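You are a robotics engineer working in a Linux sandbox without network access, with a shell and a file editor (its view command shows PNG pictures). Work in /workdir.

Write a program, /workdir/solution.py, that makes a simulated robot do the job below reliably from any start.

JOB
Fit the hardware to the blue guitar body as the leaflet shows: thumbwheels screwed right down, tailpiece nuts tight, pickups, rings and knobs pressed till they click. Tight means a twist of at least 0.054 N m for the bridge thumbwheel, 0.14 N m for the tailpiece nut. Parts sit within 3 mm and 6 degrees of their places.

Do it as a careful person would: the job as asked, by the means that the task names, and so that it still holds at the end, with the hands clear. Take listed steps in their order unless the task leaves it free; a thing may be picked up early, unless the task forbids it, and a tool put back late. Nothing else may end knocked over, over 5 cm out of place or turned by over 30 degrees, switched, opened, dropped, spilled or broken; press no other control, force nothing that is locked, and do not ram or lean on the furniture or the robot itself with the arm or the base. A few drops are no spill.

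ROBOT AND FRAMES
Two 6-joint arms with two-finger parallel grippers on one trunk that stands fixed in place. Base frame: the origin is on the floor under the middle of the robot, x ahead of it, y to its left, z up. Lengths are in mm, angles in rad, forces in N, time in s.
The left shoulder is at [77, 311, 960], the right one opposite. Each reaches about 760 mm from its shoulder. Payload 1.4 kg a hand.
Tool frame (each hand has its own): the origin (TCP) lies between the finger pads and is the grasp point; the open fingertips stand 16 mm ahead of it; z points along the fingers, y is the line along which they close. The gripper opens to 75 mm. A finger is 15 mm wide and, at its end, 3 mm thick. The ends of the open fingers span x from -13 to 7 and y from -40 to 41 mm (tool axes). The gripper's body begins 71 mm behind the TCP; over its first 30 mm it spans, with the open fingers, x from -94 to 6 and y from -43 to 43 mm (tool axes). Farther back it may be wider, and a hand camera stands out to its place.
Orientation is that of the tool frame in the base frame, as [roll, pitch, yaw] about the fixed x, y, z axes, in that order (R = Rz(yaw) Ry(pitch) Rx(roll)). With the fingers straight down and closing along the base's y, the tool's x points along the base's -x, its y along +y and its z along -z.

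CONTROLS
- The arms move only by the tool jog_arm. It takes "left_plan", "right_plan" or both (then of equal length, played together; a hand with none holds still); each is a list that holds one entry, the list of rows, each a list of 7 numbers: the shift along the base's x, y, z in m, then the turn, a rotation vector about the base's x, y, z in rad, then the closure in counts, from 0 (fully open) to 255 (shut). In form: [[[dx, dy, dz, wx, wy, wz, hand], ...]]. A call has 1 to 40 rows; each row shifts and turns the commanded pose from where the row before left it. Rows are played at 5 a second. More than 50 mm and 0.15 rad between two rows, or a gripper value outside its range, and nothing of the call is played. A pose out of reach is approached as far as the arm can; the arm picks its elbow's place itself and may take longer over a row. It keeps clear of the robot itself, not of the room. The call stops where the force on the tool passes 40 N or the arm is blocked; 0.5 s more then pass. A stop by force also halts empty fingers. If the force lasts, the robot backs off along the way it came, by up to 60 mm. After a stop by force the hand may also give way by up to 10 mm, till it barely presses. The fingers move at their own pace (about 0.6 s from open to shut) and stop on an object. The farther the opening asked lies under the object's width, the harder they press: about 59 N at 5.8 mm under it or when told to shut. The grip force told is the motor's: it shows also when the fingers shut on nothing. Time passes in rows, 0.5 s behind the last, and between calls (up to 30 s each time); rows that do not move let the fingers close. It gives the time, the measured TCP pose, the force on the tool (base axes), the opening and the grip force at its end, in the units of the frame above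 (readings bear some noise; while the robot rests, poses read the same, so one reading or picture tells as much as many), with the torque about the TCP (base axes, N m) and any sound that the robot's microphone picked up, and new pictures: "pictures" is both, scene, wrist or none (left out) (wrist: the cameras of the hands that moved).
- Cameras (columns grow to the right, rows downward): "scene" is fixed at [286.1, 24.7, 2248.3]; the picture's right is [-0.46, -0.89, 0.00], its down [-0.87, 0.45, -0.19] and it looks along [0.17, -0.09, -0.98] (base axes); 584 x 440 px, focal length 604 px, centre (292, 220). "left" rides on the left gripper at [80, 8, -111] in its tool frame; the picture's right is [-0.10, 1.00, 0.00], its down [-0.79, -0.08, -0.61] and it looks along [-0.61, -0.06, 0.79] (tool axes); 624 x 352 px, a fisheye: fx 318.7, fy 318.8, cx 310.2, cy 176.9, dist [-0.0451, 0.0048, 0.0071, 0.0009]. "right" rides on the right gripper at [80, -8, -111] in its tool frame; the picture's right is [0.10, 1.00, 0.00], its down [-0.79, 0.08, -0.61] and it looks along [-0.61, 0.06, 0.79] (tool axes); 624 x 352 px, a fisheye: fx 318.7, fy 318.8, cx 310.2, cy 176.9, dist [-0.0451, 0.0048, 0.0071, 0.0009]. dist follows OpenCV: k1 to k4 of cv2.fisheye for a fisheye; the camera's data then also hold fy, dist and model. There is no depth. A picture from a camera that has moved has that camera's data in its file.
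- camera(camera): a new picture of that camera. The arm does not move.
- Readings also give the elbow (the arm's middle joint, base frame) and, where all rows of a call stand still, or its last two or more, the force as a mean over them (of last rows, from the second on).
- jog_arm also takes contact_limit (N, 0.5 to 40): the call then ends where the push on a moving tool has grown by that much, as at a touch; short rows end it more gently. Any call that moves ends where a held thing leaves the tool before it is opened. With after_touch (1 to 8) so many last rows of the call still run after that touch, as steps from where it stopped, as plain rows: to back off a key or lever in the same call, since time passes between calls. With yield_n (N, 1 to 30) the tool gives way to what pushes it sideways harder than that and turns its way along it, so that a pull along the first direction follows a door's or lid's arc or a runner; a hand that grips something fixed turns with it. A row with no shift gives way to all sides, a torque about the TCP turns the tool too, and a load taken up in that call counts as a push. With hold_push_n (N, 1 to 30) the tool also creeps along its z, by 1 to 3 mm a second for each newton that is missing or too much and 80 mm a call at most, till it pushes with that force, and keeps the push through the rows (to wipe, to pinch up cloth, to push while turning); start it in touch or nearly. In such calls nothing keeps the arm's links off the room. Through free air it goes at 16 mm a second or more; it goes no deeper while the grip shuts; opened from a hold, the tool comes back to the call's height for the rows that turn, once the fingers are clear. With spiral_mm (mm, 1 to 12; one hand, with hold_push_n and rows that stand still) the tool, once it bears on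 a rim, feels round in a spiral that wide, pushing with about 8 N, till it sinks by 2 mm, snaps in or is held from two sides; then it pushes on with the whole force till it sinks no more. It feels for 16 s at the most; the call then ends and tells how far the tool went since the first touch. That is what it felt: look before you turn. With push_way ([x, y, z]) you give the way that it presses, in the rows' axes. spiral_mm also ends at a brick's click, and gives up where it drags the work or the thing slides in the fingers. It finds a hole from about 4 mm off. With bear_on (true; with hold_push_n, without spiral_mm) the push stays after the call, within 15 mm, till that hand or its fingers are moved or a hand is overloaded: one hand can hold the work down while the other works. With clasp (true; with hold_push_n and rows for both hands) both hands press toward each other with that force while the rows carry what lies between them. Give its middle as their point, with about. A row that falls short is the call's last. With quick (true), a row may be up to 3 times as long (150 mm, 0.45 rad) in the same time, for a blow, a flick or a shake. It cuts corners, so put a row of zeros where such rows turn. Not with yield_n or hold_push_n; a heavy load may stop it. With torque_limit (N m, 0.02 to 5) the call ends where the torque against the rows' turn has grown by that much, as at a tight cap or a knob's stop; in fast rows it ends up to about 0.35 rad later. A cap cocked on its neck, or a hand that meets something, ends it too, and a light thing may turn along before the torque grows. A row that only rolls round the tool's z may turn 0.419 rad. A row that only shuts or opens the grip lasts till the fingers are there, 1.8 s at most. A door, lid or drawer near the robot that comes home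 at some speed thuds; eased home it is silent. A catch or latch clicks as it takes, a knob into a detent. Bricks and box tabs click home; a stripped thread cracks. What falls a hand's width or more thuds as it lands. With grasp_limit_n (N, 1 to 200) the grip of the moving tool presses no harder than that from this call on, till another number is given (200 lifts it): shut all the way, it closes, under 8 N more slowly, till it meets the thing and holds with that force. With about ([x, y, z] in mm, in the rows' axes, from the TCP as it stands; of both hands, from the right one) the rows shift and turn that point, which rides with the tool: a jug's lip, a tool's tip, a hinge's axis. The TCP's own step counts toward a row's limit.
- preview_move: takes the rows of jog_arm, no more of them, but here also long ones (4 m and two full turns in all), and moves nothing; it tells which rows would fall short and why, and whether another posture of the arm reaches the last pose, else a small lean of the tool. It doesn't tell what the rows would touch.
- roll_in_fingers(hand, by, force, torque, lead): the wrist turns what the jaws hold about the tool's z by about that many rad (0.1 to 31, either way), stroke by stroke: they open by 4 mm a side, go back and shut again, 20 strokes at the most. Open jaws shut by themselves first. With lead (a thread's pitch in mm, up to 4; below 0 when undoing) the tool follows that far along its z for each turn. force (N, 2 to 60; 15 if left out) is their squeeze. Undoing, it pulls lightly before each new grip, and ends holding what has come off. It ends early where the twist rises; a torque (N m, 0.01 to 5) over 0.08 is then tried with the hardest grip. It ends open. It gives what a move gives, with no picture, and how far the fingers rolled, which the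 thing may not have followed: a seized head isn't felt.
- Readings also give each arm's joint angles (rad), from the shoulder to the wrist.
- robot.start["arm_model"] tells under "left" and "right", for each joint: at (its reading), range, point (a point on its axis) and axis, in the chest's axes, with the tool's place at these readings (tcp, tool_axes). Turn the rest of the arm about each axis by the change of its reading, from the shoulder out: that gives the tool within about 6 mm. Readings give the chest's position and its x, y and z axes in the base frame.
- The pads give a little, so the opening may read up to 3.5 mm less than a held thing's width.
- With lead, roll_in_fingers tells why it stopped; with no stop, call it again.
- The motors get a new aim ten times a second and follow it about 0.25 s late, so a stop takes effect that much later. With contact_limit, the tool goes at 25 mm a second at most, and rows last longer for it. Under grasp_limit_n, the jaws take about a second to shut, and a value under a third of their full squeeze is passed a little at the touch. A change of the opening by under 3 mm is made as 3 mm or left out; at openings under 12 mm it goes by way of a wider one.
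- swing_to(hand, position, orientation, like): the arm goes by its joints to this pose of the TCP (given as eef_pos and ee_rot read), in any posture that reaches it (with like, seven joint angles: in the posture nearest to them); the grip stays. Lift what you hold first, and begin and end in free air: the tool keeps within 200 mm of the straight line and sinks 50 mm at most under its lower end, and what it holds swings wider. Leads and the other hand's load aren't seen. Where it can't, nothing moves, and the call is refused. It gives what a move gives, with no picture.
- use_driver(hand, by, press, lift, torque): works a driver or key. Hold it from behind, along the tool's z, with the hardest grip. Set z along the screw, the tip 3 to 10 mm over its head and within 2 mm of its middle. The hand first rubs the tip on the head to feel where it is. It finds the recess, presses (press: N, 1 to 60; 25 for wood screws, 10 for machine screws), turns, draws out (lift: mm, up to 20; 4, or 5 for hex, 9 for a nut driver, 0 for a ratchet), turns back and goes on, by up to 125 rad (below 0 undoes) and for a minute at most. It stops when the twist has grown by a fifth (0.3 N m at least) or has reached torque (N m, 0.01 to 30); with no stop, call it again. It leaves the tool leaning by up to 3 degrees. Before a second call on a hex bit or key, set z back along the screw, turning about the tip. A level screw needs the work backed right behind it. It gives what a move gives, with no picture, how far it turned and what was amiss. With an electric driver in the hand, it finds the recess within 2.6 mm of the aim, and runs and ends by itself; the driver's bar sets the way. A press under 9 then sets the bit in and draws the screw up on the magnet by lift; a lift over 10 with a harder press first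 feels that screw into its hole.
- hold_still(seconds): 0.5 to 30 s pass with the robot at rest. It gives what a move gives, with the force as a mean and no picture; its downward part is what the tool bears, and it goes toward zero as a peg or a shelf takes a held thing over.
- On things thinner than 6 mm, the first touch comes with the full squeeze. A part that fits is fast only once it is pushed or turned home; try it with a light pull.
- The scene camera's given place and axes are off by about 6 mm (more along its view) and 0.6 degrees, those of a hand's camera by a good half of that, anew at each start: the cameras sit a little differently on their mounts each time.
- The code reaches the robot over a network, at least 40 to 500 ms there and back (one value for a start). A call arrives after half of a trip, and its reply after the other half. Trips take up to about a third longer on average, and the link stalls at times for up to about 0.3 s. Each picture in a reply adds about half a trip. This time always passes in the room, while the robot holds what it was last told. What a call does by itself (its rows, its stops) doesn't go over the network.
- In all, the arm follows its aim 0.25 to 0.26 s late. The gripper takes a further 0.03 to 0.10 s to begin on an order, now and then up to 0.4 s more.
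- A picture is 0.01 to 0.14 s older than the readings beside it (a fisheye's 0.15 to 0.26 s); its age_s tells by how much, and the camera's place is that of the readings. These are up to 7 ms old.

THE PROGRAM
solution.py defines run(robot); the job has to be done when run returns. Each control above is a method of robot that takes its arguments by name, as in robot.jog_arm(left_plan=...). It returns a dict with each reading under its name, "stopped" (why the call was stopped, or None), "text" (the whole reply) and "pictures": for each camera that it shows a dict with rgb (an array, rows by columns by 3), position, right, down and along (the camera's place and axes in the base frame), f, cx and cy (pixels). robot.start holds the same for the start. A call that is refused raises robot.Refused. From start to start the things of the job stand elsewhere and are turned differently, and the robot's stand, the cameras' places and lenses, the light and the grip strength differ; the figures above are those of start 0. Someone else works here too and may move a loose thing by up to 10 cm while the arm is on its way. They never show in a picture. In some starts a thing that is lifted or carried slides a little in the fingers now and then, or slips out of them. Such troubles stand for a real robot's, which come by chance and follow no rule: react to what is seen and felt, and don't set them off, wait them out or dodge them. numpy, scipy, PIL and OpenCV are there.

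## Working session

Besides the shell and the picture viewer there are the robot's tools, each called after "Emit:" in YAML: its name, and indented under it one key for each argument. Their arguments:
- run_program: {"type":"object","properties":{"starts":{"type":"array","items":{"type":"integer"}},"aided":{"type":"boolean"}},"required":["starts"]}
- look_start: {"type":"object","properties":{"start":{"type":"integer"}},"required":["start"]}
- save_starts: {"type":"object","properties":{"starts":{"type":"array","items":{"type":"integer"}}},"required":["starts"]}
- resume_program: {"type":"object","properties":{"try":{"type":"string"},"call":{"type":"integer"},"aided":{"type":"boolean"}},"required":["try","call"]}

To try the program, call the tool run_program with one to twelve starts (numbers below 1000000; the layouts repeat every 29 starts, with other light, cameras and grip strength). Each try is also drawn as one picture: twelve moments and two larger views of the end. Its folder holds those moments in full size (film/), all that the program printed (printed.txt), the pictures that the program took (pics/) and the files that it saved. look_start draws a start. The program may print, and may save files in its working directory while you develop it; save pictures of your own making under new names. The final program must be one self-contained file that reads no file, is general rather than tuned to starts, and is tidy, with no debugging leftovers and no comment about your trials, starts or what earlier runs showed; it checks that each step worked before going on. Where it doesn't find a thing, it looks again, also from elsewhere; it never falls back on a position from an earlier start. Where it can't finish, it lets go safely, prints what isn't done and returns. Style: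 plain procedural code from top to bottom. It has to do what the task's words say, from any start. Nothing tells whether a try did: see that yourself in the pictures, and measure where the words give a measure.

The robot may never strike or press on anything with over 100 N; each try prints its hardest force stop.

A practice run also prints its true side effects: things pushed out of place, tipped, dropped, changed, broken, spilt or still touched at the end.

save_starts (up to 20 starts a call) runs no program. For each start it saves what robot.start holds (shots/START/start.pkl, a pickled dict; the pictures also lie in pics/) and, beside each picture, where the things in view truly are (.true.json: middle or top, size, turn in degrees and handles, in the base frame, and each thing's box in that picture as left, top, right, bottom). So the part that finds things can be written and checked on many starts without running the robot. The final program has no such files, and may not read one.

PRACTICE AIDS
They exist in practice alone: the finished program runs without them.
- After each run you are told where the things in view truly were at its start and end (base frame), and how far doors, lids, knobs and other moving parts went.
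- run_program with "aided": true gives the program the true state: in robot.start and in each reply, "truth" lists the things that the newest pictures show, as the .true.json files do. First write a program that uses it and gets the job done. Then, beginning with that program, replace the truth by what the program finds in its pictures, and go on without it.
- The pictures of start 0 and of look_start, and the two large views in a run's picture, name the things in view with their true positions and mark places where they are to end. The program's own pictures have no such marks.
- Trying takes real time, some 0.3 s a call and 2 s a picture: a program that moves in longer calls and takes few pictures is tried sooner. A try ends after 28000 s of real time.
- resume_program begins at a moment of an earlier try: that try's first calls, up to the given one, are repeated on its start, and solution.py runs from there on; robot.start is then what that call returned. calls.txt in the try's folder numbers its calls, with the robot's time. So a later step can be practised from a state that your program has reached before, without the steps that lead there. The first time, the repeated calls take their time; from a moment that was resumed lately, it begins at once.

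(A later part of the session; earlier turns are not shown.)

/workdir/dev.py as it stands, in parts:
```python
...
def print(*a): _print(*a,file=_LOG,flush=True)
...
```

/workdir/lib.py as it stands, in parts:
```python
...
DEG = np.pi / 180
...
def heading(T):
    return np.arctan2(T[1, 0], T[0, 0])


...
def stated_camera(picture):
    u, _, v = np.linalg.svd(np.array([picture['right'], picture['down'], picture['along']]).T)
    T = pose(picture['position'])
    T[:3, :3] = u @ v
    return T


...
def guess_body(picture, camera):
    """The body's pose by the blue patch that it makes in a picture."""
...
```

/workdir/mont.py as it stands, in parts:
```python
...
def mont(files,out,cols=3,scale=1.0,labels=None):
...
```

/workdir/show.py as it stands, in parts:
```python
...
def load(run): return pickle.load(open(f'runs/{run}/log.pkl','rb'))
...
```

```bash
cd /workdir && cat src/f_work.py
```

```text
# ---------------------------------------------------------------- guided moves

def seek(arm, thing, spreads, enough):
    """Tracks a thing, allowing in turn for ever larger moves of it. Gives the share of matched edges."""
    world = arm['world']
    for spread, tries in spreads:
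        known = world['spread'].copy()
        widen_spread(world, thing, spread)
        share = track(arm, thing, tries, enough)
        if share:
            return share
        world['spread'] = known
    return 0


def look(arm, doubt=0.1):
    """Corrects what is known of the arm and the body by the hand's picture."""
    spreads = [(np.array([1, 1, 0, 0, 0, 0.006]) * mm, tries) for mm, tries in ((doubt, 4), (doubt + 3, 10), (doubt + 10, 25))]
    return seek(arm, arm['world']['body'], spreads, 0.62)


def on_body(world, place):
    return carry(world['body']['pose'], place)


def go_and_look(arm, goal):
    """Goes to the pose that `goal()` gives and sees the body from there; if it is gone, finds it anew."""
    for _ in range(3):
        aimed = goal()
        move(arm, aimed, picture=True)
        if not look(arm):
            print('BODY LOST')  # dbg
            snap(arm, 'lost')  # dbg
            rise(arm)
            find_body(arm)
        elif np.linalg.norm(goal()[:3, 3] - aimed[:3, 3]) < 15:
            return True
    return False


def push_on(arm):
    return arm['reply'][arm['hand'] + '_contact_force'][2]


def glide(arm, goal, stride=12.0, picture=False, trim=0):
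    """Goes to a true pose, with each joint's command led ahead by what its friction holds back."""
    q = readings_for(arm, goal)[0]
    commands = line(arm['command'], chain(arm, q + trim + FRICTION * np.tanh((q - arm['q']) / (0.4 * DEG)))[0], stride)
    play(arm, commands + commands[-1:] * picture, picture)
    return q - arm['q']


def settle(arm, goal, tolerance, tries=6):
    """Glides to a true pose till the miss forward, sideways and upward is within the tolerance. Gives the miss."""
    trim = np.zeros(6)
    for attempt in range(tries):
        trim += 0.5 * (attempt > 0) * glide(arm, goal, trim=trim)
        miss = step_between(tool(arm), goal)[:3] @ pose(turn=heading(goal) * UP)[:3, :3]
        print('      settle', miss)  # dbg
        if (np.abs(miss) < tolerance).all() or (miss[2] < -3 and push_on(arm) > 4):
            break
    return miss


def loaded(arm, shift, force):
    """The present command, changed so that the tool shifts and then exerts the force."""
    here = tool(arm)
    return stepped(arm['command'], step_between(command_for(arm, here), command_for(arm, shifted(here, shift), force)))


def pull_body(arm, shift):
    """Slides the body over the table by its near stud, which also turns it."""
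    world, body = arm['world'], arm['world']['body']
    yaw = azimuth(arm, on_body(world, STUDS[1]))
    lean = least_lean(arm, on_body(world, STUDS[1]), (8, 45), yaw, 25 * DEG)
    if lean is None or not go_and_look(arm, lambda: hand_pose(on_body(world, STUDS[1] + 54 * UP), yaw, lean)):
        return
    set_jaws(arm, 30)
    stud, middle = on_body(world, STUDS[1] + 24 * UP), body['pose'][:3, 3]
    settle(arm, hand_pose(stud, yaw, lean), (2.5, 2.5, 2))
    set_jaws(arm, 0, grasp_limit_n=200)
    body['pose'] = pose(middle + shift, np.cross(stud - middle, shift)[2] / 205 ** 2 * UP) @ pose(-middle) @ body['pose']
    way = on_body(world, STUDS[1] + 24 * UP) - stud
    play(arm, [command_for(arm, hand_pose(stud + share * way, yaw + 0.2 * share, lean), unit(shift) * min(10, 30 * share))
               for share in np.arange(1, 13) / 12])
    move(arm, tool(arm))
    set_jaws(arm, 30)
    move(arm, shifted(tool(arm), 35 * UP), picture=True)
    if not look(arm, 8):
        rise(arm)
        find_body(arm)


# ---------------------------------------------------------------- taking a part

def see_part(arm, slip=0.2):
    """Tracks the part in work, which may have slid. Gives its share of matched edges."""
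    free = np.array([1, 0.05, 1, 0.002, 0.04, 0.002]) if arm['held'] else np.array([1, 1, 0, 0, 0, 0.01])
    share = seek(arm, arm['world']['part'], [(free * slip, 4), (free * (slip + 3), 16)], 0.42)
    snap(arm, 'part %.2f' % share)  # dbg
    return share


def is_round(kind):
    return 'drums' in KINDS[kind]


def holds(arm):
    return arm['held'] is not None and abs(arm['width'] + 0.8 - KINDS[arm['held']['kind']]['width']) < 2.2


def placing_yaw(arm, kind, place):
    toward = azimuth(arm, on_body(arm['world'], place))
    return toward if is_round(kind) else toward + wrapped(heading(arm['world']['body']['pose']) - toward, np.pi)


def grasps_for(arm, part, place):
    """The hand's yaw, lean and roll that serve both to take the part and to fit it, the best first."""
    kind, foot = KINDS[part['kind']], part['pose'][:3, 3]
    heights = np.array([kind['rest'], kind['mouth'] + 25]) + kind['tip']
    lowest = least_lean(arm, on_body(arm['world'], place), heights, placing_yaw(arm, part['kind'], place))
    toward, grasps = azimuth(arm, foot), []
    yaws = np.arange(-90, 91, 30) * DEG if is_round(part['kind']) else heading(part['pose']) + np.array([0, np.pi])
    for yaw in wrapped(yaws) if lowest is not None else []:
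        for roll in np.arange(0, 25, 5) * DEG * np.sign(toward - yaw):
            lean = least_lean(arm, foot, (kind['tip'], kind['tip'] + 45), yaw, lowest, roll)
            if lean is not None:
                cost = lean + 4 * abs(roll) + 0.2 * abs(yaw - toward) + 2 * crowding(part, yaw)
                grasps.append((cost, yaw, lean, roll))
                break
    return [grasp[1:] for grasp in sorted(grasps)]


def take(arm, part, yaw, lean, roll):
    """Picks the part up. Tells whether it is in the hand."""
    world, kind = arm['world'], KINDS[part['kind']]

    def grasp(height):
        turn = yaw if is_round(part['kind']) else yaw + wrapped(heading(part['pose']) - yaw, np.pi)
        tip = max(kind['tip'], part['floor'] + 1.5 - part['pose'][2, 3])
        return pinch_pose(part['pose'][:3, 3], tip + height, turn, lean, roll)

    arm['grip'] = closure(kind['width'] + 24)
    for height in (55, kind['top'] - kind['tip'] + 10):
        move(arm, grasp(height), picture=True)
        look(arm)
        if not see_part(arm):
            return False
    arm['grip'] = closure(kind['width'] + 12)
    settle(arm, grasp(height - 3), (2, 1.2, 3))
    if settle(arm, grasp(0), (1.5, 1.2, 1.2))[2] < -2.5:
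        print('BLOCKED')  # dbg
        return False
    look(arm)
    if not see_part(arm):
        return False
    set_jaws(arm, 0, picture=True, grasp_limit_n=45)
    T = inverse(tool(arm)) @ part['pose']
    print('grip', arm['width'], u6(untwist(T))[:3])  # dbg
    up = unit(T[:3, 2] * (1, 0, 1))
    T[:3, :3], T[1, 3] = np.c_[np.cross((0, 1, 0), up), (0, 1, 0), up], 0
    part['pose'], arm['held'] = T, part
    reset_spread(world, part, (0.8, 0.2, 0.5, 0.004, 0.01, 0.004))
    if not holds(arm):
        return False
    see_part(arm)
    move(arm, shifted(tool(arm), 25 * UP), stride=8)
    rise(arm)
    return holds(arm)


def let_go(arm):
    """Eases the arm, opens the fingers a little and draws them up."""
    move(arm, tool(arm))
    set_jaws(arm, max(arm['width'] + 11, 20))
    arm['held'] = arm['world']['part'] = None
    move(arm, shifted(tool(arm), 35 * UP), picture=True)


# ---------------------------------------------------------------- fitting a part

def aim(arm, seat, offset):
    """The tool's pose that holds the part at this offset from a pose on the body."""
    return arm['world']['body']['pose'] @ seat @ pose(offset) @ inverse(arm['held']['pose'])


def off_seat(arm, seat):
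    return untwist(inverse(arm['world']['body']['pose'] @ seat) @ tool(arm) @ arm['held']['pose'])


def thread_on(arm, place):
    """Sets the held part over its pins or into its hole by touching down, and feeling about if it stays on top."""
    world, kind = arm['world'], KINDS[arm['held']['kind']]
    mouth, deep = kind['mouth'], max(kind['mouth'] - 6, (kind['mouth'] + kind['rest']) / 2 + 0.7)
    yaw = placing_yaw(arm, arm['held']['kind'], place)
    seat = pose(place, (yaw - heading(world['body']['pose'])) * UP)
    forward = np.array([np.cos(yaw), np.sin(yaw), 0])
    if not go_and_look(arm, lambda: aim(arm, seat, (0, 0, max(mouth + 22, 32)))):
        return False
    see_part(arm, 1)
    for attempt, sideways in enumerate((0, 0, 0.8, -0.8, 0, 1.5, -1.5, 0.4, -0.4, 2.2, -2.2, 0)):
        glide(arm, aim(arm, seat, (0, sideways, mouth + 7)), picture=True)
        if not (holds(arm) and look(arm) and see_part(arm)):
            print('NOT SEEN', holds(arm))  # dbg
            return False
        settle(arm, aim(arm, seat, (0, sideways, mouth + 4.5)), (1.0, 0.6, 2.0))
        print('before', u6(off_seat(arm, seat)))  # dbg
        down = (mouth - 3 - off_seat(arm, seat)[2]) * UP
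        touch, bear = loaded(arm, down, 0 * UP), loaded(arm, down, -4 * UP)
        play(arm, line(arm['command'], touch, 3) + line(touch, bear, 4))
        print('touch', u6(off_seat(arm, seat)))  # dbg
        if off_seat(arm, seat)[2] > deep:
            stops = [shifted(bear, along * forward) for along in (0, -5, 6, 0)]
            play(arm, [command for start, end in zip(stops, stops[1:]) for command in line(start, end, 1.5)])
        look(arm)
        seen = see_part(arm, 0.5)
        print('peck', round(seen, 2), u6(off_seat(arm, seat)), u6(untwist(arm['held']['pose'])), tr(arm))  # dbg
        if off_seat(arm, seat)[2] < deep and holds(arm):
            print('ON', attempt)  # dbg
            for _ in range(2):
                if off_seat(arm, seat)[2] > kind['rest'] + 2:
                    play(arm, line(arm['command'], command_for(arm, aim(arm, seat, kind['rest'] * UP), -4 * UP), 4))
            print('down', u6(off_seat(arm, seat)))  # dbg
            return True
        play(arm, line(arm['command'], command_for(arm, tool(arm)), 8))
    return False


def height_on_body(arm, kind, place, expected):
    """How high a part stands at this place of the body, or None if it is not seen level there."""
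    world = arm['world']
    look(arm)
    part = new_part(world, kind, world['body']['pose'] @ pose(place + expected * UP))
    reset_spread(world, part, (0.6, 0.6, 1.5, 0.005, 0.01, 0.01))
    share = track(arm, part, 8, 0.4)
    off = untwist(inverse(world['body']['pose'] @ pose(place)) @ part['pose'])
    print('SEATED', kind, round(share, 2), u6(off), tr(arm, kind))  # dbg
    snap(arm, 'seated %.2f' % share)  # dbg
    world['part'] = None
    return off[2] if share and np.linalg.norm(off[:2]) < 3 else None


def stroke_plan(arm, pin, tip):
    """The lean and the half sweep of the longest stroke that the hand can make about an upright pin."""
    toward = azimuth(arm, pin)
    for half in np.arange(1.8, 0.2, -0.15):
        leans = [least_lean(arm, pin, (tip, tip + 15), toward + side * half) for side in (1, -1)]
        if None not in leans and max(leans) <= (1.85 - half) * 0.5:
            if all(within_reach(arm, pinch_pose(pin, tip, toward + share * half, max(leans))) for share in (-1, 0, 1)):
                return toward, max(leans), half
    return None


def screw_down(arm, kind, place):
    """Turns the part clockwise, stroke by stroke, till two grips in a row have met more than the twist asked."""
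    world, hand, kind = arm['world'], arm['hand'], KINDS[kind]
    tip, opening = max(kind['tip'] - 1, -0.5), kind['width'] + 12
    plan = stroke_plan(arm, on_body(world, place), kind['rest'] + tip)
    if plan is None:
        return False
    toward, lean, half = plan
    print('PLAN', lean / DEG, half)  # dbg
    turned, firm, arm['grip'] = 0.0, 0, closure(opening)

    def grasp(share, lift=0.0):
        height = max(kind['rest'] - kind['pitch'] * turned / (2 * np.pi), kind['home'])
        return pinch_pose(on_body(world, place), height + tip + lift, toward + share * half, lean)

    def sweep(start, end):
        return [command_for(arm, grasp(share)) for share in np.linspace(start, end, int(abs(end - start) * half / 0.14) + 2)[1:]]

    if not go_and_look(arm, lambda: grasp(1, 28)):
        return False
    while turned < 2 * np.pi * (kind['rest'] - kind['home']) / kind['pitch'] + 12:
        settle(arm, grasp(1), (1.8, 1.8, 1.3), 4)
        set_jaws(arm, 0, grasp_limit_n=kind['squeeze'])
        if abs(arm['width'] + 0.8 - kind['width']) > 2.2:
            print('NO GRIP', arm['width'])  # dbg
            return False
        reply = play(arm, sweep(1, -1), torque_limit=0.14)
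        share = wrapped(heading(tool(arm)) + np.pi - toward) / half
        turned += max((1 - share) * half, 0.3)
        print('STROKE', arm['width'], 'turned %.2f' % (turned / 6.283), reply[hand + '_moment'], reply[hand + '_contact_force'], reply['time'])  # dbg
        twists = [0]
        if reply['stopped']:
            twists = []
            for _ in range(3):
                reply = play(arm, [arm['command'] @ pose(turn=0.035 * UP)] * 3)
                twists.append(-np.dot(reply[hand + '_moment'], tool(arm)[:3, 2]))
            print('TIGHT', np.array(twists), reply[hand + '_moment'], tr(arm, again=True))  # dbg
        firm = firm + 1 if np.mean(twists[-2:]) > kind['twist'] + 0.09 else 0
        set_jaws(arm, opening)
        if firm == 2:
            return True
        play(arm, line(arm['command'], command_for(arm, grasp(share))) + sweep(share, 1))
    return False


def press_home(arm, kind, place):
    """Presses on the part with the shut fingertips, harder and harder, till it clicks."""
    world, spot = arm['world'], place + KINDS[kind]['spot'] + KINDS[kind]['rest'] * UP
    yaw, clicks = placing_yaw(arm, kind, place), world['clicks']
    lean = least_lean(arm, on_body(world, spot), (0, 20), yaw, 14 * DEG)
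    if lean is None:
        return False

    def touch(height):
        return hand_pose(on_body(world, spot + height * UP), yaw, lean) @ pose((-5.3, 0, -16))

    arm['grip'] = closure(0)
    if not go_and_look(arm, lambda: touch(22)):
        return False
    settle(arm, touch(4), (1.5, 1.5, 2))
    most = min(30, 0.185 / np.abs(jacobian(arm, arm['q'])[1][2] / 1000 / STIFFNESS).max())
    down = touch(-2)[:3, 3] - tool(arm)[:3, 3]
    commands = [loaded(arm, down[2] * UP, -force * UP) for force in (0, 0.4 * most, 0.6 * most, 0.8 * most, most)]
    play(arm, line(arm['command'], commands[0], 3))
    for command in commands[1:]:
        reply = play(arm, line(arm['command'], command, 6) + [command])
        print('PUSH', round(most), round(lean / DEG), push_on(arm), u6(step_between(touch(0), tool(arm))), tr(arm, kind, True))  # dbg
        if world['clicks'] > clicks or reply['stopped'] or push_on(arm) < 5:
            break
    if not reply['stopped'] and push_on(arm) > 5:
        play(arm, line(arm['command'], commands[0], 12))
    arm['synced'] = False
    move(arm, shifted(tool(arm), 30 * UP))
    return world['clicks'] > clicks
```

```bash
cd /workdir && cat dev.py ex13.py build.py
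```

```text
import pickle as _pk, base64 as _b64, zlib as _zl, traceback as _tb
np.set_printoptions(precision=2,suppress=True,linewidth=200)
SNAPS=[];TRUTH={};NCALL=[0];SAVED=None
_take=take_reply
_LOG=open('log.txt','w');_print=print
def print(*a): _print(*a,file=_LOG,flush=True)
def take_reply(arm,reply):
    NCALL[0]+=1
    for t in reply.get('truth',[]):
        old=TRUTH.setdefault(t['name'],[]);old[:]=[o for o in old if np.linalg.norm(np.subtract(o['centre'],t['centre']))>15]+[t]
    ex=[l for l in reply['text'].split('\n') if not l.startswith(('stops so far','left_','right_','time','chest','left joints','right joints'))]
    if ex or reply['stopped']: print('   >>',reply['time'],reply['stopped'],ex)
    _take(arm,reply);h=arm['hand']
    print('   .',NCALL[0],reply['time'],h[0],tool(arm)[:3,3],'lead',(joints_for(arm,arm['command'],arm['q'])[0]-arm['q'])/DEG,'F',reply.get(h+'_mean force',reply[h+'_contact_force']),reply[h+'_moment'],'w',reply[h+'_width'],reply[h+'_grip_force'])
    return reply
def snap(arm,tag,**k):
    p=picture_of(arm);w=arm['world']
    q={a:b for a,b in p.items() if a not in('rgb','float','hidden')};q['png']=cv2.imencode('.png',p['rgb'])[1]
    SNAPS.append(dict(tag=tag,hand=arm['hand'],pic=q,tool=tool(arm),mount=arm['mount'],width=arm['width'],body=w['body']['pose'],time=arm['reply']['time'],
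       part=None if w['part'] is None else dict(w['part'],edges=None),held=arm['held'] is not None,truth=arm['reply'].get('truth'),**k))
def checkpoint(world,name):
    w=dict(world,robot=None)
    def strip(t): return None if t is None else {k:(v.__name__ if callable(v) else v) for k,v in t.items()}
    for h in SIDE: w[h]=dict(world[h],world=None,picture=None,held=world[h]['held'] is not None,reply={k:v for k,v in world[h]['reply'].items() if k!='pictures'})
    w['body']=strip(w['body']);w['part']=strip(w['part'])
    _pk.dump((w,TRUTH),open(f'cp_{name}.pkl','wb'));print('CHECKPOINT',name,max(world[h]['reply']['time'] for h in SIDE))
def restore(robot):
    w,t=_pk.loads(_zl.decompress(_b64.b64decode(SAVED)));TRUTH.update(t);w['robot']=robot
    for k in('body','part'):
        if w[k]: w[k]['edges']=globals()[w[k]['edges']]
    for h in SIDE: w[h]['world']=w;w[h]['held']=w['part'] if w[h]['held'] else None
    return w
def finish():
    _pk.dump(SNAPS,open('snaps.pkl','wb'))
def u6(d): return np.array(d)*[1,1,1,57.3,57.3,57.3]
def startup(robot):
    for t in robot.start.get('truth',[]): TRUTH.setdefault(t['name'],[]).append(t)
    world=new_world(robot);park(world['right']);park(world['left'])
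    for hand in('left','right'):
        arm=world[hand];calibrate_camera(arm)
        if hand=='left': print('found',find_body(arm),u6(untwist(world['body']['pose'])))
        print('learn',learn_arm(arm),u6(untwist(world['body']['pose'])));park(arm)
    return world
def from_truth(world,p):
    b=TRUTH['blue guitar body'][-1];T=pose((b['centre'][0]+.1,b['centre'][1]+1.4,BODY_Z),(b['yaw']+90)*DEG*UP)
    return carry(world['body']['pose']@inverse(T),p)
TN={'thumbwheel':'bridge thumbwheel','nut':'tailpiece nut','gold knob':'gold volume knob','black knob':'black tone knob','tailpiece':'stop tailpiece','bridge':'saddle bridge','ring':'pickup ring','black pickup':'black bridge pickup','silver pickup':'silver neck pickup'}
def tr(arm,kind=None,again=False):
    if 'truth' not in arm['world']['robot'].start: return ''
    p=picture_of(arm) if not again else None
    T=arm['world']['robot'].camera(camera=arm['hand']).get('truth',[]) if again else arm['reply'].get('truth') or arm.get('truth',[])
    L=sorted([t for t in T if t['name'] in TN.values() and (kind is None or t['name']==TN[kind])],key=lambda t:np.linalg.norm(t['centre']-carry(inverse(arm['world'].get('gauge',np.eye(4))),tool(arm)[:3,3])))
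    return [(t['centre'],t['yaw'],t['tilt'],t['foot_top_z']) for t in L[:1]]
def picture_of(arm):
    if arm['picture'] is None:
        r=arm['world']['robot'].camera(camera=arm['hand']);arm['picture']=r['pictures'][arm['hand']];arm['reply']=dict(arm['reply'],truth=r.get('truth'))
    if 'hidden' not in arm['picture']: arm['picture']['hidden']=hand_shadow(arm,arm['picture'])
    return arm['picture']
def set_gauge(world):
    if 'blue guitar body' in TRUTH:
        b=TRUTH['blue guitar body'][-1]
        world['gauge']=world['body']['pose']@inverse(pose((b['centre'][0]+.1,b['centre'][1]+1.4,BODY_Z),(b['yaw']+90)*DEG*UP))
VIEWS=[(350,345,860,0.1),(500,345,860,0.25),(350,450,860,0.1),(490,450,860,0.3)]
def view(arm,k):
    x,y,z,l=VIEWS[k];rise(arm);arm['grip']=0
    move(arm,hand_pose((x,arm['world']['y0']+y*SIDE[arm['hand']],z),0,l),picture=True);s=look(arm);snap(arm,'over',gauge=arm['world']['gauge'],view=k,share=s,y0=arm['world']['y0'])
def crowding(part,yaw):
    return abs(np.cos(yaw))*0.3*(part['floor']<743 and part['pose'][0,3]<520) + 0.3*(part['floor']<743 and yaw<-0.1)
def find_part(arm,kind):
    world=arm['world']
    for k in (range(4) if kind not in('thumbwheel','nut','black pickup','silver pickup') else (1,3,0,2)):
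        view(arm,k)
        L=[t for t in arm['reply']['truth'] if t['name']==TN[kind] and t['foot_top_z'][0]<760]
        if L:
            t=L[0];p=carry(world['gauge'],t['centre']);p[2]=t['foot_top_z'][0]
            part=new_part(world,kind,pose(p,(t['yaw']+90)*DEG*UP*(not is_round(kind))));part['floor']=min(p[2],746);reset_spread(world,part,(4,4,1,0.002,0.002,1e-4 if is_round(kind) else 0.03));return part
def fit(world,kind,place):
    arm=world[KINDS[kind]['hand']];clicks=world['clicks']
    for attempt in range(4):
        part=find_part(arm,kind)
        if part is None: return False
        G=grasps_for(arm,part,place);print('FETCH',kind,part['pose'][:3,3],np.array(G[:2])/DEG,arm['reply']['time'])
        if not G: return False
        if not take(arm,part,*G[attempt//2%len(G)]): print('TAKE FAILED');let_go(arm);continue
        if thread_on(arm,place): break
        print('FAILED',kind)
        if holds(arm): rise(arm);return 'stop'
        let_go(arm)
    else: return False
    let_go(arm);K=KINDS[kind]
    if kind in('thumbwheel','tailpiece','nut'): pass
    world['body']['covered']+={'tailpiece':list(STUDS),'bridge':list(POSTS),'thumbwheel':[]}.get(kind,[place])
    height_on_body(arm,kind,place,K['rest'])
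    ok=True
    if 'twist' in K: ok=screw_down(arm,kind,place);let_go(arm);height_on_body(arm,kind,place,K['home'])
    if 'spot' in K: ok=world['clicks']>clicks or press_home(arm,kind,place);arm['grip']=closure(50);move(arm,shifted(tool(arm),10*UP),picture=True);height_on_body(arm,kind,place,K['home'])
    return ok
JOBS=[('tailpiece', STUDS.mean(0)), ('thumbwheel', POSTS[0]), ('thumbwheel', POSTS[1]), ('bridge', POSTS.mean(0)), ('nut', STUDS[0]), ('nut', STUDS[1]), ('black pickup', BRIDGE_CAVITY), ('silver pickup', NECK_CAVITY), ('ring', BRIDGE_CAVITY), ('ring', NECK_CAVITY), ('black knob', POTS[0]),('black knob', POTS[1]),('gold knob', POTS[2]),('gold knob', POTS[3])]
def run(robot):
    try:
        world=startup(robot);set_gauge(world);body=world['body'];world['y0']=body['pose'][1,3];x0=body['pose'][0,3]
        arm=world['left'];goal=body['pose'][:3,3]+(-185,-3,0)
        for k in(3,2,1): pull_body(arm,(goal-body['pose'][:3,3])*(1,1,0)/k);print('pull',u6(untwist(body['pose'])))
        for h in SIDE:
            for k in range(4): view(world[h],k)
            park(world[h])
        checkpoint(world,'near');last=None
        b=[t for t in TRUTH['saddle bridge']][0]['centre'];pick=int(b[0]+b[1])
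        J=JOBS[:2]+JOBS[4:5] if pick%2==0 else JOBS[6:10]+JOBS[10:11]+JOBS[12:13]
        for n,(kind,place) in enumerate(J):
            h=KINDS[kind]['hand']
            if last and last!=h: park(world[last])
            last=h;r=fit(world,kind,place);print('DONE',kind,r);checkpoint(world,'s%d'%n)
            if r=='stop': break
        park(world[last])
    except Exception: _tb.print_exc();print(_tb.format_exc())
    finally: finish()
import sys,pickle,numpy as np,textwrap,base64,zlib,os
def core(parts=None):
    parts=parts or sorted(f for f in os.listdir('/workdir/src') if f.endswith('.py'))
    s=''.join(open('/workdir/src/'+f).read() for f in parts)
    if 'OUTLINE_POINTS' in s:
        M=pickle.load(open('/workdir/ba3.pkl','rb'))[0]
        t=textwrap.fill(' '.join('(%.1f,~%.1f),'%tuple(p) for p in M['out']*0.997)[:-1],112,subsequent_indent='    ').replace('~',' ')
        s=s.replace('OUTLINE_POINTS',t)
    return s
if __name__=='__main__':
    s=core();open('/workdir/lib.py','w').write(s)
    if len(sys.argv)>1:
        if sys.argv[1]!='final':
            s+='\n'+open('/workdir/dev.py').read()
            if len(sys.argv)>2: s+='\nSAVED=%r\n'%base64.b64encode(zlib.compress(open(sys.argv[2],'rb').read()))
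            s+='\n'+open(sys.argv[1]).read()
        else: s=''.join(l for l in s.splitlines(True) if not l.rstrip().endswith('# dbg'))
        open('/workdir/solution.py','w').write(s)
```

```bash
cd /workdir && cat sn.py vw.py mont.py; for s in 16 15 27; do echo == $s; grep -v "^   \.\|settle" runs/022_start$s/log.txt | cut -c1-220 | head -90; done
```

```text
from lib import *
import pickle
from mont import mont
np.set_printoptions(precision=2,suppress=True,linewidth=200)
def snaps(run):
    S=pickle.load(open(f'/workdir/runs/{run}/snaps.pkl','rb'))
    for s in S:
        s['pic']['rgb']=cv2.imdecode(s['pic'].pop('png'),1);s['cam']=s['tool']@s['mount'];s['pic']['hidden']=hand_shadow(s,s['pic'])
    return S
def crop(p,c,half,k,pts=(),gain=1):
    x0,y0=int(c[0])-half,int(c[1])-half
    im=cv2.warpAffine(p['rgb'][:,:,::-1].copy(),np.array([[k,0,-k*x0],[0,k,-k*y0]],float),(int(2*half*k),int(2*half*k)),flags=cv2.INTER_CUBIC)
    if gain!=1: im=np.uint8(255*(im/255.)**(1/gain))
    for uv,col in pts:
        for u in np.reshape(uv,(-1,2)): cv2.circle(im,(int(round((u[0]-x0)*k)),int(round((u[1]-y0)*k))),1,col,-1)
    return np.ascontiguousarray(im[::-1,::-1])
def px(s,P): return pixels(s['pic'],carry(inverse(s['cam']),P))
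def full(s): return np.ascontiguousarray(s['pic']['rgb'][::-1,::-1,::-1])
from sn import *
import sys
def overlay(s,half=60,k=3,at=None):
    pts=[];p=s['part'];B=s['body']
    body=dict(covered=[]);rows=body_edges(body,(inverse(B)@s['cam'])[:3,3]);pts.append((px(s,carry(B,rows[:,:3])),(0,255,255)))
    c=px(s,carry(s['tool'],(0,0,12)))
    if p is not None:
        T=s['tool']@p['pose'] if s['held'] else p['pose']
        pts.append((px(s,carry(T,part_edges(p,(inverse(T)@s['cam'])[:3,3])[:,:3])),(0,0,255)));c=px(s,T[:3,3])
    return crop(s['pic'],c,half,k,pts,1.2)
if __name__=='__main__':
    S=snaps(sys.argv[1]);half=int(sys.argv[2]);idx=eval('np.r_['+sys.argv[3]+']') if len(sys.argv)>3 else range(len(S))
    cols=int(sys.argv[4]) if len(sys.argv)>4 else 4
    mont([overlay(S[i],half,800/cols/half) for i in idx],'v/a.png',cols,1,['%d %s %.0f'%(i,S[i]['tag'],S[i]['time']) for i in idx]);print(len(S),[(i,s['tag']) for i,s in enumerate(S)])
import cv2,sys,numpy as np
def mont(files,out,cols=3,scale=1.0,labels=None):
    ims=[]
    for i,f in enumerate(files):
        im=cv2.imread(f) if isinstance(f,str) else f.copy()
        if scale!=1: im=cv2.resize(im,None,fx=scale,fy=scale,interpolation=cv2.INTER_CUBIC if scale>1 else cv2.INTER_AREA)
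        lab=labels[i] if labels else (f if isinstance(f,str) else str(i))
        cv2.putText(im,lab[-40:],(3,12),0,0.4,(0,255,0),1)
        ims.append(im)
    h=max(i.shape[0] for i in ims);w=max(i.shape[1] for i in ims)
    rows=(len(ims)+cols-1)//cols
    M=np.zeros((rows*h,cols*w,3),np.uint8)
    for k,im in enumerate(ims):
        M[k//cols*h:k//cols*h+im.shape[0],k%cols*w:k%cols*w+im.shape[1]]=im
    cv2.imwrite(out,M)
if __name__=='__main__':
    mont(sys.argv[4:],sys.argv[1],int(sys.argv[2]),float(sys.argv[3]))
== 16
found True [624.09  -5.35 785.29  -0.    -0.    -2.6 ]
learn True [621.11   1.02 785.24  -0.01  -0.     0.01]
learn True [618.02   0.66 785.16  -0.     0.    -0.23]
pull [570.23  -1.51 785.16  -0.    -0.01   8.33]
pull [515.68  -2.84 785.16  -0.    -0.01  18.43]
pull [446.97  -3.71 785.17  -0.    -0.01  30.02]
CHECKPOINT near 134.5
FETCH black pickup [ 601.67 -307.68  746.  ] [[-1. 18.  0.]] 136.7
grip 37.6 [ 5.75 -1.07 31.32]
before [-1.56  0.13  2.65  0.02  0.33 -0.04]
touch [ 0.33  0.15 -6.34  0.02 -0.08  0.14]
peck 0.77 [ 0.16 -0.85 -6.72 -0.08 -0.11 -0.03] [   4.95    0.01   32.29    0.25 -162.91   -0.03] [([433.0, 11.0, 792.0], -60.0, 0, [778.0, 806.0])]
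ON 0
down [  0.61  -0.69 -14.91  -0.04  -0.07  -0.18]
SEATED black pickup 0.89 [ -0.33  -0.12 -13.61  -0.01  -0.06  -0.15] [([433.0, 12.0, 784.0], -60.0, 0, [770.0, 798.0])]
PUSH 30 14 13.2 [-1.03  1.11 -0.75 -0.23  0.07  0.08] [([433.0, 12.0, 784.0], -60.0, 0, [770.0, 798.0])]
   >> 182.8 None ['heard: snap']
PUSH 30 14 18.6 [-1.43  0.73 -2.63 -0.38  0.24  0.11] [([433.0, 12.0, 783.0], -60.0, 0, [769.0, 797.0])]
SEATED black pickup 0.87 [ -0.29  -0.05 -14.7    0.05   0.04  -0.08] [([433.0, 12.0, 783.0], -60.0, 0, [769.0, 797.0])]
DONE black pickup True
CHECKPOINT s0 187.8
FETCH silver pickup [ 600.35 -387.68  746.  ] [[-1. 18. -0.]] 193.1
grip 37.6 [ 6.1  -0.75 31.81]
before [-0.1  -0.78  3.84  0.07  0.13 -0.1 ]
touch [-0.79 -0.7  -4.67  0.09 -0.15 -0.19]
peck 0.63 [ -0.04  -0.16 -13.61   0.2    0.24  -0.17] [   6.65   -0.02   31.22    0.18 -161.69    0.04] [([480.0, -71.0, 785.0], -60.0, 0, [771.0, 799.0])]
ON 0
down [ -0.04  -0.16 -13.61   0.2    0.24  -0.17]
SEATED silver pickup 0.82 [ -0.13  -0.06 -14.48  -0.02  -0.04  -0.15] [([480.0, -70.0, 784.0], -60.0, 0, [770.0, 798.0])]
PUSH 30 14 13.7 [ 0.1  -1.28 -0.58 -0.24  0.4  -0.19] [([481.0, -70.0, 784.0], -60.0, 0, [770.0, 798.0])]
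   >> 240.7 None ['heard: snap']
PUSH 30 14 18.6 [-0.75 -1.69 -2.62 -0.4   0.44 -0.21] [([481.0, -70.0, 783.0], -60.0, 0, [769.0, 797.0])]
SEATED silver pickup 0.82 [ -0.18  -0.15 -15.23  -0.01   0.15  -0.16] [([481.0, -70.0, 783.0], -60.0, 0, [769.0, 797.0])]
DONE silver pickup True
CHECKPOINT s1 245.7
FETCH ring [ 495.35 -386.25  746.  ] [[-1.  8. -0.]] 250.6
grip 45.2 [ 0.26 -0.8  17.02]
before [-0.23 -0.54 15.35 -0.1   0.12  0.05]
touch [-0.57  0.29  2.13  0.06  0.35 -0.  ]
peck 0.8 [-0.27 -0.13  2.17  0.16  0.25 -0.11] [   0.6     0.05   16.65    0.1  -172.19    0.18] [([432.0, 12.0, 790.0], -60.0, 0, [786.0, 795.0])]
ON 0
down [-0.27 -0.13  2.17  0.16  0.25 -0.11]
SEATED ring 0.83 [ 0.04 -0.46  2.5   0.02 -0.03 -0.13] [([433.0, 12.0, 790.0], -60.0, 0, [786.0, 794.0])]
PUSH 29 16 10.0 [-1.69  0.26 -1.71 -0.15  0.25  0.22] [([433.0, 12.0, 791.0], -60.0, 3, [785.0, 797.0])]
PUSH 29 16 16.8 [-2.24  0.28 -3.11 -0.15  0.45  0.25] [([433.0, 12.0, 791.0], -60.0, 2, [785.0, 797.0])]
PUSH 29 16 22.4 [-2.9  -0.55 -4.92 -0.25  0.59  0.24] [([433.0, 12.0, 791.0], -60.0, 2, [785.0, 797.0])]
PUSH 29 16 28.2 [-4.43 -1.56 -7.82 -0.55  1.07  0.34] [([433.0, 11.0, 790.0], -60.0, 2, [785.0, 796.0])]
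SEATED ring 0.77 [-0.38 -0.06  2.19  0.03  0.22 -0.75] [([432.0, 12.0, 790.0], -61.0, 0, [786.0, 794.0])]
DONE ring False
CHECKPOINT s2 306.1
FETCH ring [ 496.68 -306.26  746.  ] [[-1.  6.  0.]] 311.8
grip 45.0 [-0.08  0.52 17.45]
before [-0.64 -0.47 14.    0.1   0.15 -0.07]
touch [-0.72 -0.51  4.18  0.1   0.1  -0.12]
peck 0.81 [-0.67 -0.    4.32  0.16  0.07 -0.15] [  -0.62   -0.01   17.02   -0.22 -174.04    0.02] [([480.0, -71.0, 792.0], -60.0, 0, [788.0, 796.0])]
ON 0
down [-0.59  0.03  1.25  0.17 -0.09 -0.14]
SEATED ring 0.83 [-0.1   0.01  2.03  0.03 -0.04 -0.16] [([480.0, -71.0, 790.0], -60.0, 0, [786.0, 794.0])]
PUSH 29 14 13.4 [-0.93 -1.85 -2.89 -0.27  0.37 -0.14] [([481.0, -70.0, 791.0], -60.0, 2, [785.0, 797.0])]
PUSH 29 14 18.8 [-1.37 -2.12 -4.47 -0.41  0.62 -0.13] [([481.0, -70.0, 791.0], -60.0, 2, [785.0, 797.0])]
PUSH 29 14 23.8 [-2.71 -2.86 -6.1  -0.52  0.82 -0.14] [([481.0, -70.0, 790.0], -60.0, 2, [785.0, 796.0])]
PUSH 29 14 29.2 [ -4.74  -4.03 -12.6   -0.93   1.56  -0.15] [([481.0, -70.0, 791.0], -60.0, 3, [785.0, 797.0])]
   >> 361.6 None ["right hand out of reach, approached as far as the arm can: row 1 (row 1: the arm can't take that pose from this posture; short by 20.0 mm and 0.017 rad)"]
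SEATED ring 0.78 [ 0.56  0.13  0.87  0.04  0.1  -0.21] [([481.0, -70.0, 790.0], -60.0, 0, [786.0, 794.0])]
DONE ring False
CHECKPOINT s3 363.2
FETCH black knob [373.02 522.25 740.  ] [[90.  0. -0.]
 [60.  0. -0.]] 371.4
grip 23.8 [-2.18 -0.49 20.35]
before [ 0.42  0.62 16.99  0.12 -0.04 -0.01]
touch [-0.02  0.75  6.19  0.12 -0.1  -0.03]
peck 0.93 [-0.37  0.16  6.18  0.07  0.   -0.08] [  -2.14   -0.03   20.01   -0.   -179.13   -0.1 ] [([292.0, 98.0, 799.0], 24.0, 1, [791.0, 807.0])]
ON 0
down [ 0.13  0.2   3.37  0.07  0.   -0.08]
SEATED black knob 0.85 [-0.05 -0.07  3.3   0.04 -0.02  0.01] [([293.0, 98.0, 796.0], 24.0, 0, [788.0, 804.0])]
   >> 412.0 None ['heard: snap']
PUSH 30 14 14.4 [ 0.02  0.86 -1.12  0.22  0.36  0.01] [([292.0, 98.0, 795.0], 24.0, 0, [787.0, 803.0])]
SEATED black knob 0.85 [-0.41 -0.    2.31  0.04 -0.01  0.03] [([292.0, 98.0, 795.0], 24.0, 0, [787.0, 803.0])]
DONE black knob True
CHECKPOINT s4 416.0
FETCH gold knob [442.44 377.97 746.  ] [[ 0.  0.  0.]
 [30.  0. -0.]] 420.7
grip 23.9 [-0.39  0.45 23.17]
before [ 0.19  0.05 18.   -0.09 -0.    0.13]
touch [-0.06  0.59  5.12  0.02 -0.11  0.13]
peck 0.83 [-0.49  0.39  5.18  0.06  0.06  0.09] [  -0.14   -0.08   22.87    0.   -178.8     0.03] [([338.0, 9.0, 798.0], -134.0, 1, [790.0, 806.0])]
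ON 0
down [-0.52  0.42  3.07  0.06  0.12  0.09]
SEATED gold knob 0.95 [ 0.3   0.1   2.93  0.11 -0.13 -0.01] [([338.0, 9.0, 796.0], -134.0, 0, [788.0, 804.0])]
PUSH 30 14 14.5 [ 0.31  1.01 -0.46  0.04  0.02  0.15] [([339.0, 9.0, 796.0], -134.0, 0, [788.0, 804.0])]
== 15
found True [606.47   0.34 785.3    0.    -0.    -0.82]
learn True [599.62  -0.45 785.21  -0.02  -0.    -0.1 ]
learn True [608.55   1.32 785.14  -0.01   0.    -0.02]
pull [559.48  -0.79 785.14  -0.01  -0.     8.64]
pull [504.23  -2.26 785.15  -0.01  -0.01  18.79]
pull [434.76  -1.52 785.15  -0.01  -0.01  29.82]
CHECKPOINT near 130.9
FETCH black pickup [ 590.37 -270.08  746.  ] [[-2. 20.  0.]] 133.0
grip 37.5 [ 6.06 -0.92 33.59]
before [-0.92 -0.6   2.27 -0.01  0.2  -0.13]
touch [-0.71 -0.64 -1.54 -0.02  0.14  0.09]
peck 0.75 [ -0.06  -0.32 -12.07   0.16   0.59   0.02] [   7.57    0.04   33.15    0.18 -160.25    0.03] [([430.0, 13.0, 786.0], -60.0, 1, [772.0, 801.0])]
ON 0
down [ -0.03   0.34 -15.34   0.22   0.22   0.1 ]
SEATED black pickup 0.84 [  0.33  -0.32 -14.     0.03  -0.07  -0.07] [([431.0, 14.0, 784.0], -60.0, 0, [770.0, 798.0])]
PUSH 30 14 12.1 [-1.04  0.89 -0.09  0.17 -0.22  0.23] [([431.0, 14.0, 784.0], -60.0, 0, [770.0, 798.0])]
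PUSH 30 14 16.9 [-0.88  0.73 -0.68  0.07 -0.21  0.23] [([431.0, 14.0, 784.0], -60.0, 0, [770.0, 798.0])]
   >> 191.2 None ['heard: snap']
PUSH 30 14 22.2 [-1.06 -0.1  -2.26 -0.21 -0.14  0.21] [([430.0, 14.0, 783.0], -60.0, 0, [769.0, 797.0])]
SEATED black pickup 0.81 [  0.03  -0.18 -14.85  -0.04  -0.23   0.17] [([430.0, 14.0, 783.0], -60.0, 0, [769.0, 797.0])]
DONE black pickup True
CHECKPOINT s0 196.0
FETCH silver pickup [ 587.35 -373.08  746.  ] [[ 1. 20. -0.]] 201.6
grip 37.5 [ 5.22 -0.55 31.11]
before [-1.6  -0.39  2.12 -0.01  0.27 -0.05]
touch [-0.47 -0.47 -4.32 -0.02 -0.17 -0.05]
peck 0.59 [  0.22  -0.29 -13.63   0.08   0.95  -0.11] [   4.81   -0.06   31.26    0.32 -160.46   -0.04] [([477.0, -69.0, 785.0], -60.0, 1, [770.0, 800.0])]
ON 0
down [  0.22  -0.29 -13.63   0.08   0.95  -0.11]
SEATED silver pickup 0.72 [  0.51  -0.31 -14.97  -0.16  -0.29   0.21] [([477.0, -69.0, 784.0], -60.0, 0, [770.0, 798.0])]
PUSH 30 14 14.2 [ 0.07 -0.56  0.27 -0.08  0.02 -0.22] [([478.0, -68.0, 784.0], -60.0, 0, [770.0, 798.0])]
   >> 246.5 None ['heard: snap']
PUSH 30 14 19.7 [-0.9  -1.45 -1.42 -0.31  0.23 -0.25] [([477.0, -69.0, 783.0], -60.0, 0, [769.0, 797.0])]
SEATED silver pickup 0.8 [  0.64  -0.24 -16.1   -0.09  -0.34   0.37] [([477.0, -69.0, 783.0], -60.0, 0, [769.0, 797.0])]
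DONE silver pickup True
CHECKPOINT s1 251.2
FETCH ring [ 482.34 -374.05  746.  ] [[ 1. 10. -0.]] 256.3
grip 45.0 [ 0.36 -0.32 17.32]
before [-0.95 -0.45 14.49  0.13  0.13  0.02]
touch [ 0.55 -0.61  2.73  0.01 -0.11 -0.11]
peck 0.77 [ 0.05 -0.47  2.09 -0.01 -0.08 -0.14] [   0.38    0.08   17.      0.17 -170.39   -0.05] [([430.0, 13.0, 790.0], -60.0, 0, [786.0, 794.0])]
ON 0
down [ 0.05 -0.47  2.09 -0.01 -0.08 -0.14]
SEATED ring 0.89 [ 0.08 -0.25  2.16  0.03 -0.3  -0.04] [([430.0, 13.0, 790.0], -60.0, 0, [786.0, 794.0])]
PUSH 29 18 14.3 [-1.24 -1.31 -1.3  -0.1   0.08  0.04] [([430.0, 14.0, 791.0], -60.0, 2, [785.0, 797.0])]
PUSH 29 18 19.7 [-2.11 -0.73 -2.47 -0.47  0.46  0.14] [([430.0, 14.0, 791.0], -60.0, 2, [785.0, 797.0])]
PUSH 29 18 25.0 [-3.31 -2.33 -4.38 -0.83  0.66  0.1 ] [([430.0, 14.0, 791.0], -60.0, 2, [785.0, 796.0])]
   >> 298.9 stopped in row 6 (right hand): the arm was blocked (hand on something outside); the commanded pose is now the measured one ['stopped in row 6 (right hand): the arm was blocked (hand on something outside); the
PUSH 29 18 5.0 [-0.97 -0.38 -0.35 -0.38  0.1   0.11] [([431.0, 14.0, 791.0], -61.0, 3, [785.0, 797.0])]
SEATED ring 0.81 [-0.11 -0.11  1.93  0.   -0.15 -0.57] [([430.0, 14.0, 790.0], -61.0, 0, [786.0, 794.0])]
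DONE ring False
CHECKPOINT s2 301.3
FETCH ring [ 481.37 -294.05  746.  ] [[ 1.  8. -0.]] 306.9
grip 45.0 [-0.58 -0.41 16.93]
before [-0.56 -0.61 14.98 -0.03  0.1  -0.1 ]
touch [-0.21 -0.51  1.76  0.05 -0.18 -0.11]
peck 0.74 [ 0.11 -0.29  1.61  0.07 -0.25 -0.13] [  -0.92    0.07   16.97    0.23 -172.38   -0.01] [([477.0, -69.0, 790.0], -60.0, 0, [786.0, 794.0])]
ON 0
down [ 0.11 -0.29  1.61  0.07 -0.25 -0.13]
SEATED ring 0.83 [-0.12 -0.25  1.93  0.01 -0.2  -0.03] [([477.0, -69.0, 790.0], -60.0, 0, [786.0, 794.0])]
PUSH 30 16 14.0 [-1.23 -2.07 -1.39 -0.29  0.27 -0.12] [([477.0, -69.0, 791.0], -60.0, 2, [785.0, 797.0])]
PUSH 30 16 19.2 [-2.07 -2.51 -2.46 -0.36  0.37 -0.08] [([477.0, -69.0, 791.0], -60.0, 2, [785.0, 797.0])]
PUSH 30 16 24.7 [-3.12 -2.88 -3.6  -0.65  0.73  0.  ] [([477.0, -69.0, 790.0], -60.0, 2, [785.0, 796.0])]
   >> 348.8 stopped in row 6 (right hand): the arm was blocked (hand on something outside); the commanded pose is now the measured one ['stopped in row 6 (right hand): the arm was blocked (hand on something outside); the
PUSH 30 16 5.1 [-1.18 -1.76 -0.22 -0.34  0.17 -0.04] [([478.0, -69.0, 791.0], -60.0, 3, [785.0, 797.0])]
SEATED ring 0.71 [-0.12 -0.29  1.78  0.03 -0.11 -0.11] [([477.0, -69.0, 790.0], -60.0, 0, [786.0, 794.0])]
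DONE ring False
CHECKPOINT s3 351.2
FETCH black knob [335.57 440.99 740.  ] [[90.  0. -0.]
 [60.  0. -0.]] 359.4
grip 23.6 [-1.41 -0.39 21.91]
before [-0.13  0.31 17.03 -0.07 -0.03  0.07]
touch [-1.03  0.09  7.   -0.19 -0.02  0.07]
peck 0.85 [-0.96 -0.24  7.12 -0.25  0.08  0.04] [  -1.24    0.02   21.85   -0.   -178.69   -0.03] [([290.0, 102.0, 800.0], -178.0, 1, [792.0, 808.0])]
ON 0
down [ 0.08 -0.24  2.98 -0.26 -0.02  0.11]
SEATED black knob 0.82 [-0.35 -0.13  2.92  0.04  0.01  0.04] [([291.0, 101.0, 796.0], -178.0, 0, [788.0, 804.0])]
PUSH 30 14 14.0 [-1.55  0.79 -0.98 -0.07  0.18  0.09] [([291.0, 101.0, 796.0], -178.0, 1, [788.0, 804.0])]
   >> 398.6 None ['heard: snap']
PUSH 30 14 19.9 [-2.16  0.94 -2.3   0.02  0.45  0.05] [([291.0, 101.0, 795.0], -178.0, 0, [787.0, 803.0])]
SEATED black knob 0.86 [-0.25 -0.28  1.59  0.03  0.04  0.02] [([291.0, 101.0, 795.0], -178.0, 0, [787.0, 803.0])]
DONE black knob True
CHECKPOINT s4 402.6
FETCH gold knob [424.56 371.97 746.  ] [[ 0.  0.  0.]
 [30.  0. -0.]] 407.3
grip 23.6 [ 0.18  0.79 24.01]
before [ 0.13  0.67 17.11  0.18  0.08  0.03]
touch [-1.12  0.4   6.38  0.07 -0.03  0.11]
peck 0.91 [-0.9   0.46  6.79  0.09 -0.04  0.1 ] [   0.54    0.     23.26   -0.   -178.28    0.  ] [([336.0, 12.0, 799.0], 132.0, 2, [791.0, 808.0])]
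ON 0
== 27
found False [708.     8.   785.3    0.     0.   114.01]
learn False [708.     8.   785.3    0.     0.   114.01]
learn False [708.     8.   785.3    0.     0.   114.01]
pull [708.     8.   785.3    0.     0.   114.01]
pull [708.     8.   785.3    0.     0.   114.01]
pull [708.     8.   785.3    0.     0.   114.01]
CHECKPOINT near 119.9
FETCH tailpiece [1087.3   -97.99  746.  ] [] 121.5
DONE tailpiece False
CHECKPOINT s0 121.5
FETCH thumbwheel [ 377.72 -168.71  753.  ] [[-60.  40.   0.]
 [-30.  40.  -0.]] 126.7
TAKE FAILED
FETCH thumbwheel [ 377.72 -168.71  753.  ] [[-60.  40.   0.]
 [-30.  40.  -0.]] 145.0
TAKE FAILED
FETCH thumbwheel [ 377.72 -168.71  753.  ] [[-60.  40.   0.]
 [-30.  40.  -0.]] 164.2
TAKE FAILED
FETCH thumbwheel [ 377.72 -168.71  753.  ] [[-60.  40.   0.]
 [-30.  40.  -0.]] 183.1
TAKE FAILED
DONE thumbwheel False
CHECKPOINT s1 196.8
FETCH nut [ 325.08 -254.55  740.  ] [[-90.  36.   0.]
 [-60.  34.  -0.]] 201.7
TAKE FAILED
FETCH nut [ 325.08 -254.55  740.  ] [[-90.  36.   0.]
 [-60.  34.  -0.]] 219.2
TAKE FAILED
FETCH nut [ 325.08 -254.55  740.  ] [[-90.  36.   0.]
 [-60.  34.  -0.]] 237.2
TAKE FAILED
FETCH nut [ 325.08 -254.55  740.  ] [[-90.  36.   0.]
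 [-60.  34.  -0.]] 254.4
TAKE FAILED
DONE nut False
CHECKPOINT s2 266.6
```

View /workdir/start0/pics/000_scene.png

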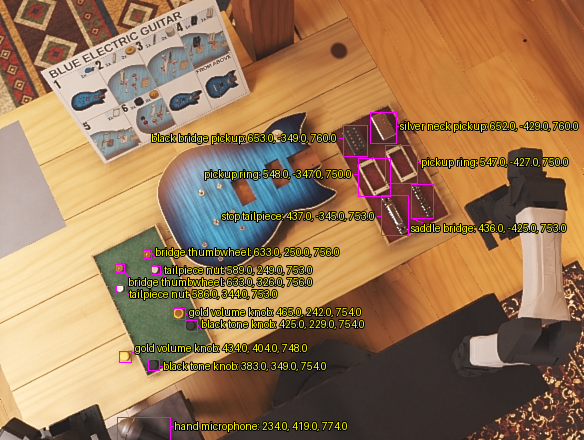

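```bash
cd /workdir && python3 build.py && cat > t3.py <<'E'
from lib import *
import pickle,json
from mont import mont
np.set_printoptions(precision=1,suppress=True)
ims=[]
for s in range(29):
    st=pickle.load(open(f'shots/{s}/start.pkl','rb'))
    p=st['pictures']['scene'];g=guess_body(p,stated_camera(p))
    import glob
    T=json.load(open(glob.glob(f'shots/{s}/pics/*scene.true.json')[0]))
    T=T if isinstance(T,list) else T.get('things',T)
    b=[t for t in T if 'guitar body' in t['name']][0]
    print(s,g[:2,3],round(heading(g)/DEG),b['centre'],b['yaw'])
    if s in(27,16,19,5): ims.append(np.ascontiguousarray(p['rgb'][:,:,::-1]))
mont(ims,'v/a.png',2,1)
E
python3 t3.py; ls runs/022_start27 runs/022_start27/pics | head -30
```

```text
runs/022_start27:
calls.txt
cp_near.pkl
cp_s0.pkl
cp_s1.pkl
cp_s2.pkl
film
film.png
log.txt
pics
printed.txt
snaps.pkl
solution.py

runs/022_start27/pics:
000_left.json
000_left.png
000_right.json
000_right.png
000_scene.json
000_scene.png
010_left.json
010_left.png
013_left.json
013_left.png
015_left.json
015_left.png
018_left.json
018_left.png
019_scene.jsonTraceback (most recent call last):
  File "/workdir/t3.py", line 12, in <module>
    b=[t for t in T if 'guitar body' in t['name']][0]
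      ~~~~~~~~~~~~~~~~~~~~~~~~~~~~~~~~~~~~~~~~~~~~^^^
IndexError: list index out of range
```

```bash
cd /workdir && ls shots/0/pics; head -c 1500 shots/0/pics/*scene.true.json; ls runs/022_start27/pics | grep scene.png
```

```text
000_left.json
000_left.png
000_left.true.json
000_right.json
000_right.png
000_right.true.json
000_scene.json
000_scene.png
000_scene.true.json
{"time_s": 0.0, "things": [{"name": "saddle bridge", "centre": [436.0, -425.0, 753.0], "size": [14.0, 88.0, 14.0], "yaw": -91.0, "tilt": 0, "foot_top_z": [746.0, 760.0], "box": [411, 184, 433, 218]}, {"name": "stop tailpiece", "centre": [437.0, -345.0, 753.0], "size": [19.0, 104.0, 14.0], "yaw": -91.0, "tilt": 0, "foot_top_z": [746.0, 760.0], "box": [381, 195, 408, 235]}, {"name": "silver neck pickup", "centre": [652.0, -429.0, 760.0], "size": [38.0, 70.0, 28.0], "yaw": -91.0, "tilt": 0, "foot_top_z": [746.0, 774.0], "box": [370, 112, 396, 143]}, {"name": "pickup ring", "centre": [547.0, -427.0, 750.0], "size": [46.0, 90.0, 8.0], "yaw": -91.0, "tilt": 0, "foot_top_z": [746.0, 754.0], "box": [385, 145, 417, 183]}, {"name": "black bridge pickup", "centre": [653.0, -349.0, 760.0], "size": [38.0, 70.0, 28.0], "yaw": -91.0, "tilt": 0, "foot_top_z": [746.0, 774.0], "box": [343, 125, 367, 156]}, {"name": "pickup ring", "centre": [548.0, -347.0, 750.0], "size": [46.0, 90.0, 8.0], "yaw": -91.0, "tilt": 0, "foot_top_z": [746.0, 754.0], "box": [358, 158, 390, 196]}, {"name": "bridge thumbwheel", "centre": [633.0, 326.0, 756.0], "size": [21.0, 20.0, 6.0], "yaw": -90.0, "tilt": 0, "foot_top_z": [753.0, 759.0], "box": [115, 264, 124, 272]}, {"name": "tailpiece nut", "centre": [586.0, 344.0, 753.0], "size": [19.0, 19.0, 15.0], "yaw": 125.0, "tilt": 0, "foot_top_z": [746.0, 761.0], "box": [116, 285, 125, 293]}, {"name":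 "gold volume knob", "centre": [434.0, 404.0, 748.0], "size": [25.0, 25.0000_scene.png
019_scene.png
021_scene.png
023_scene.png
025_scene.png
```

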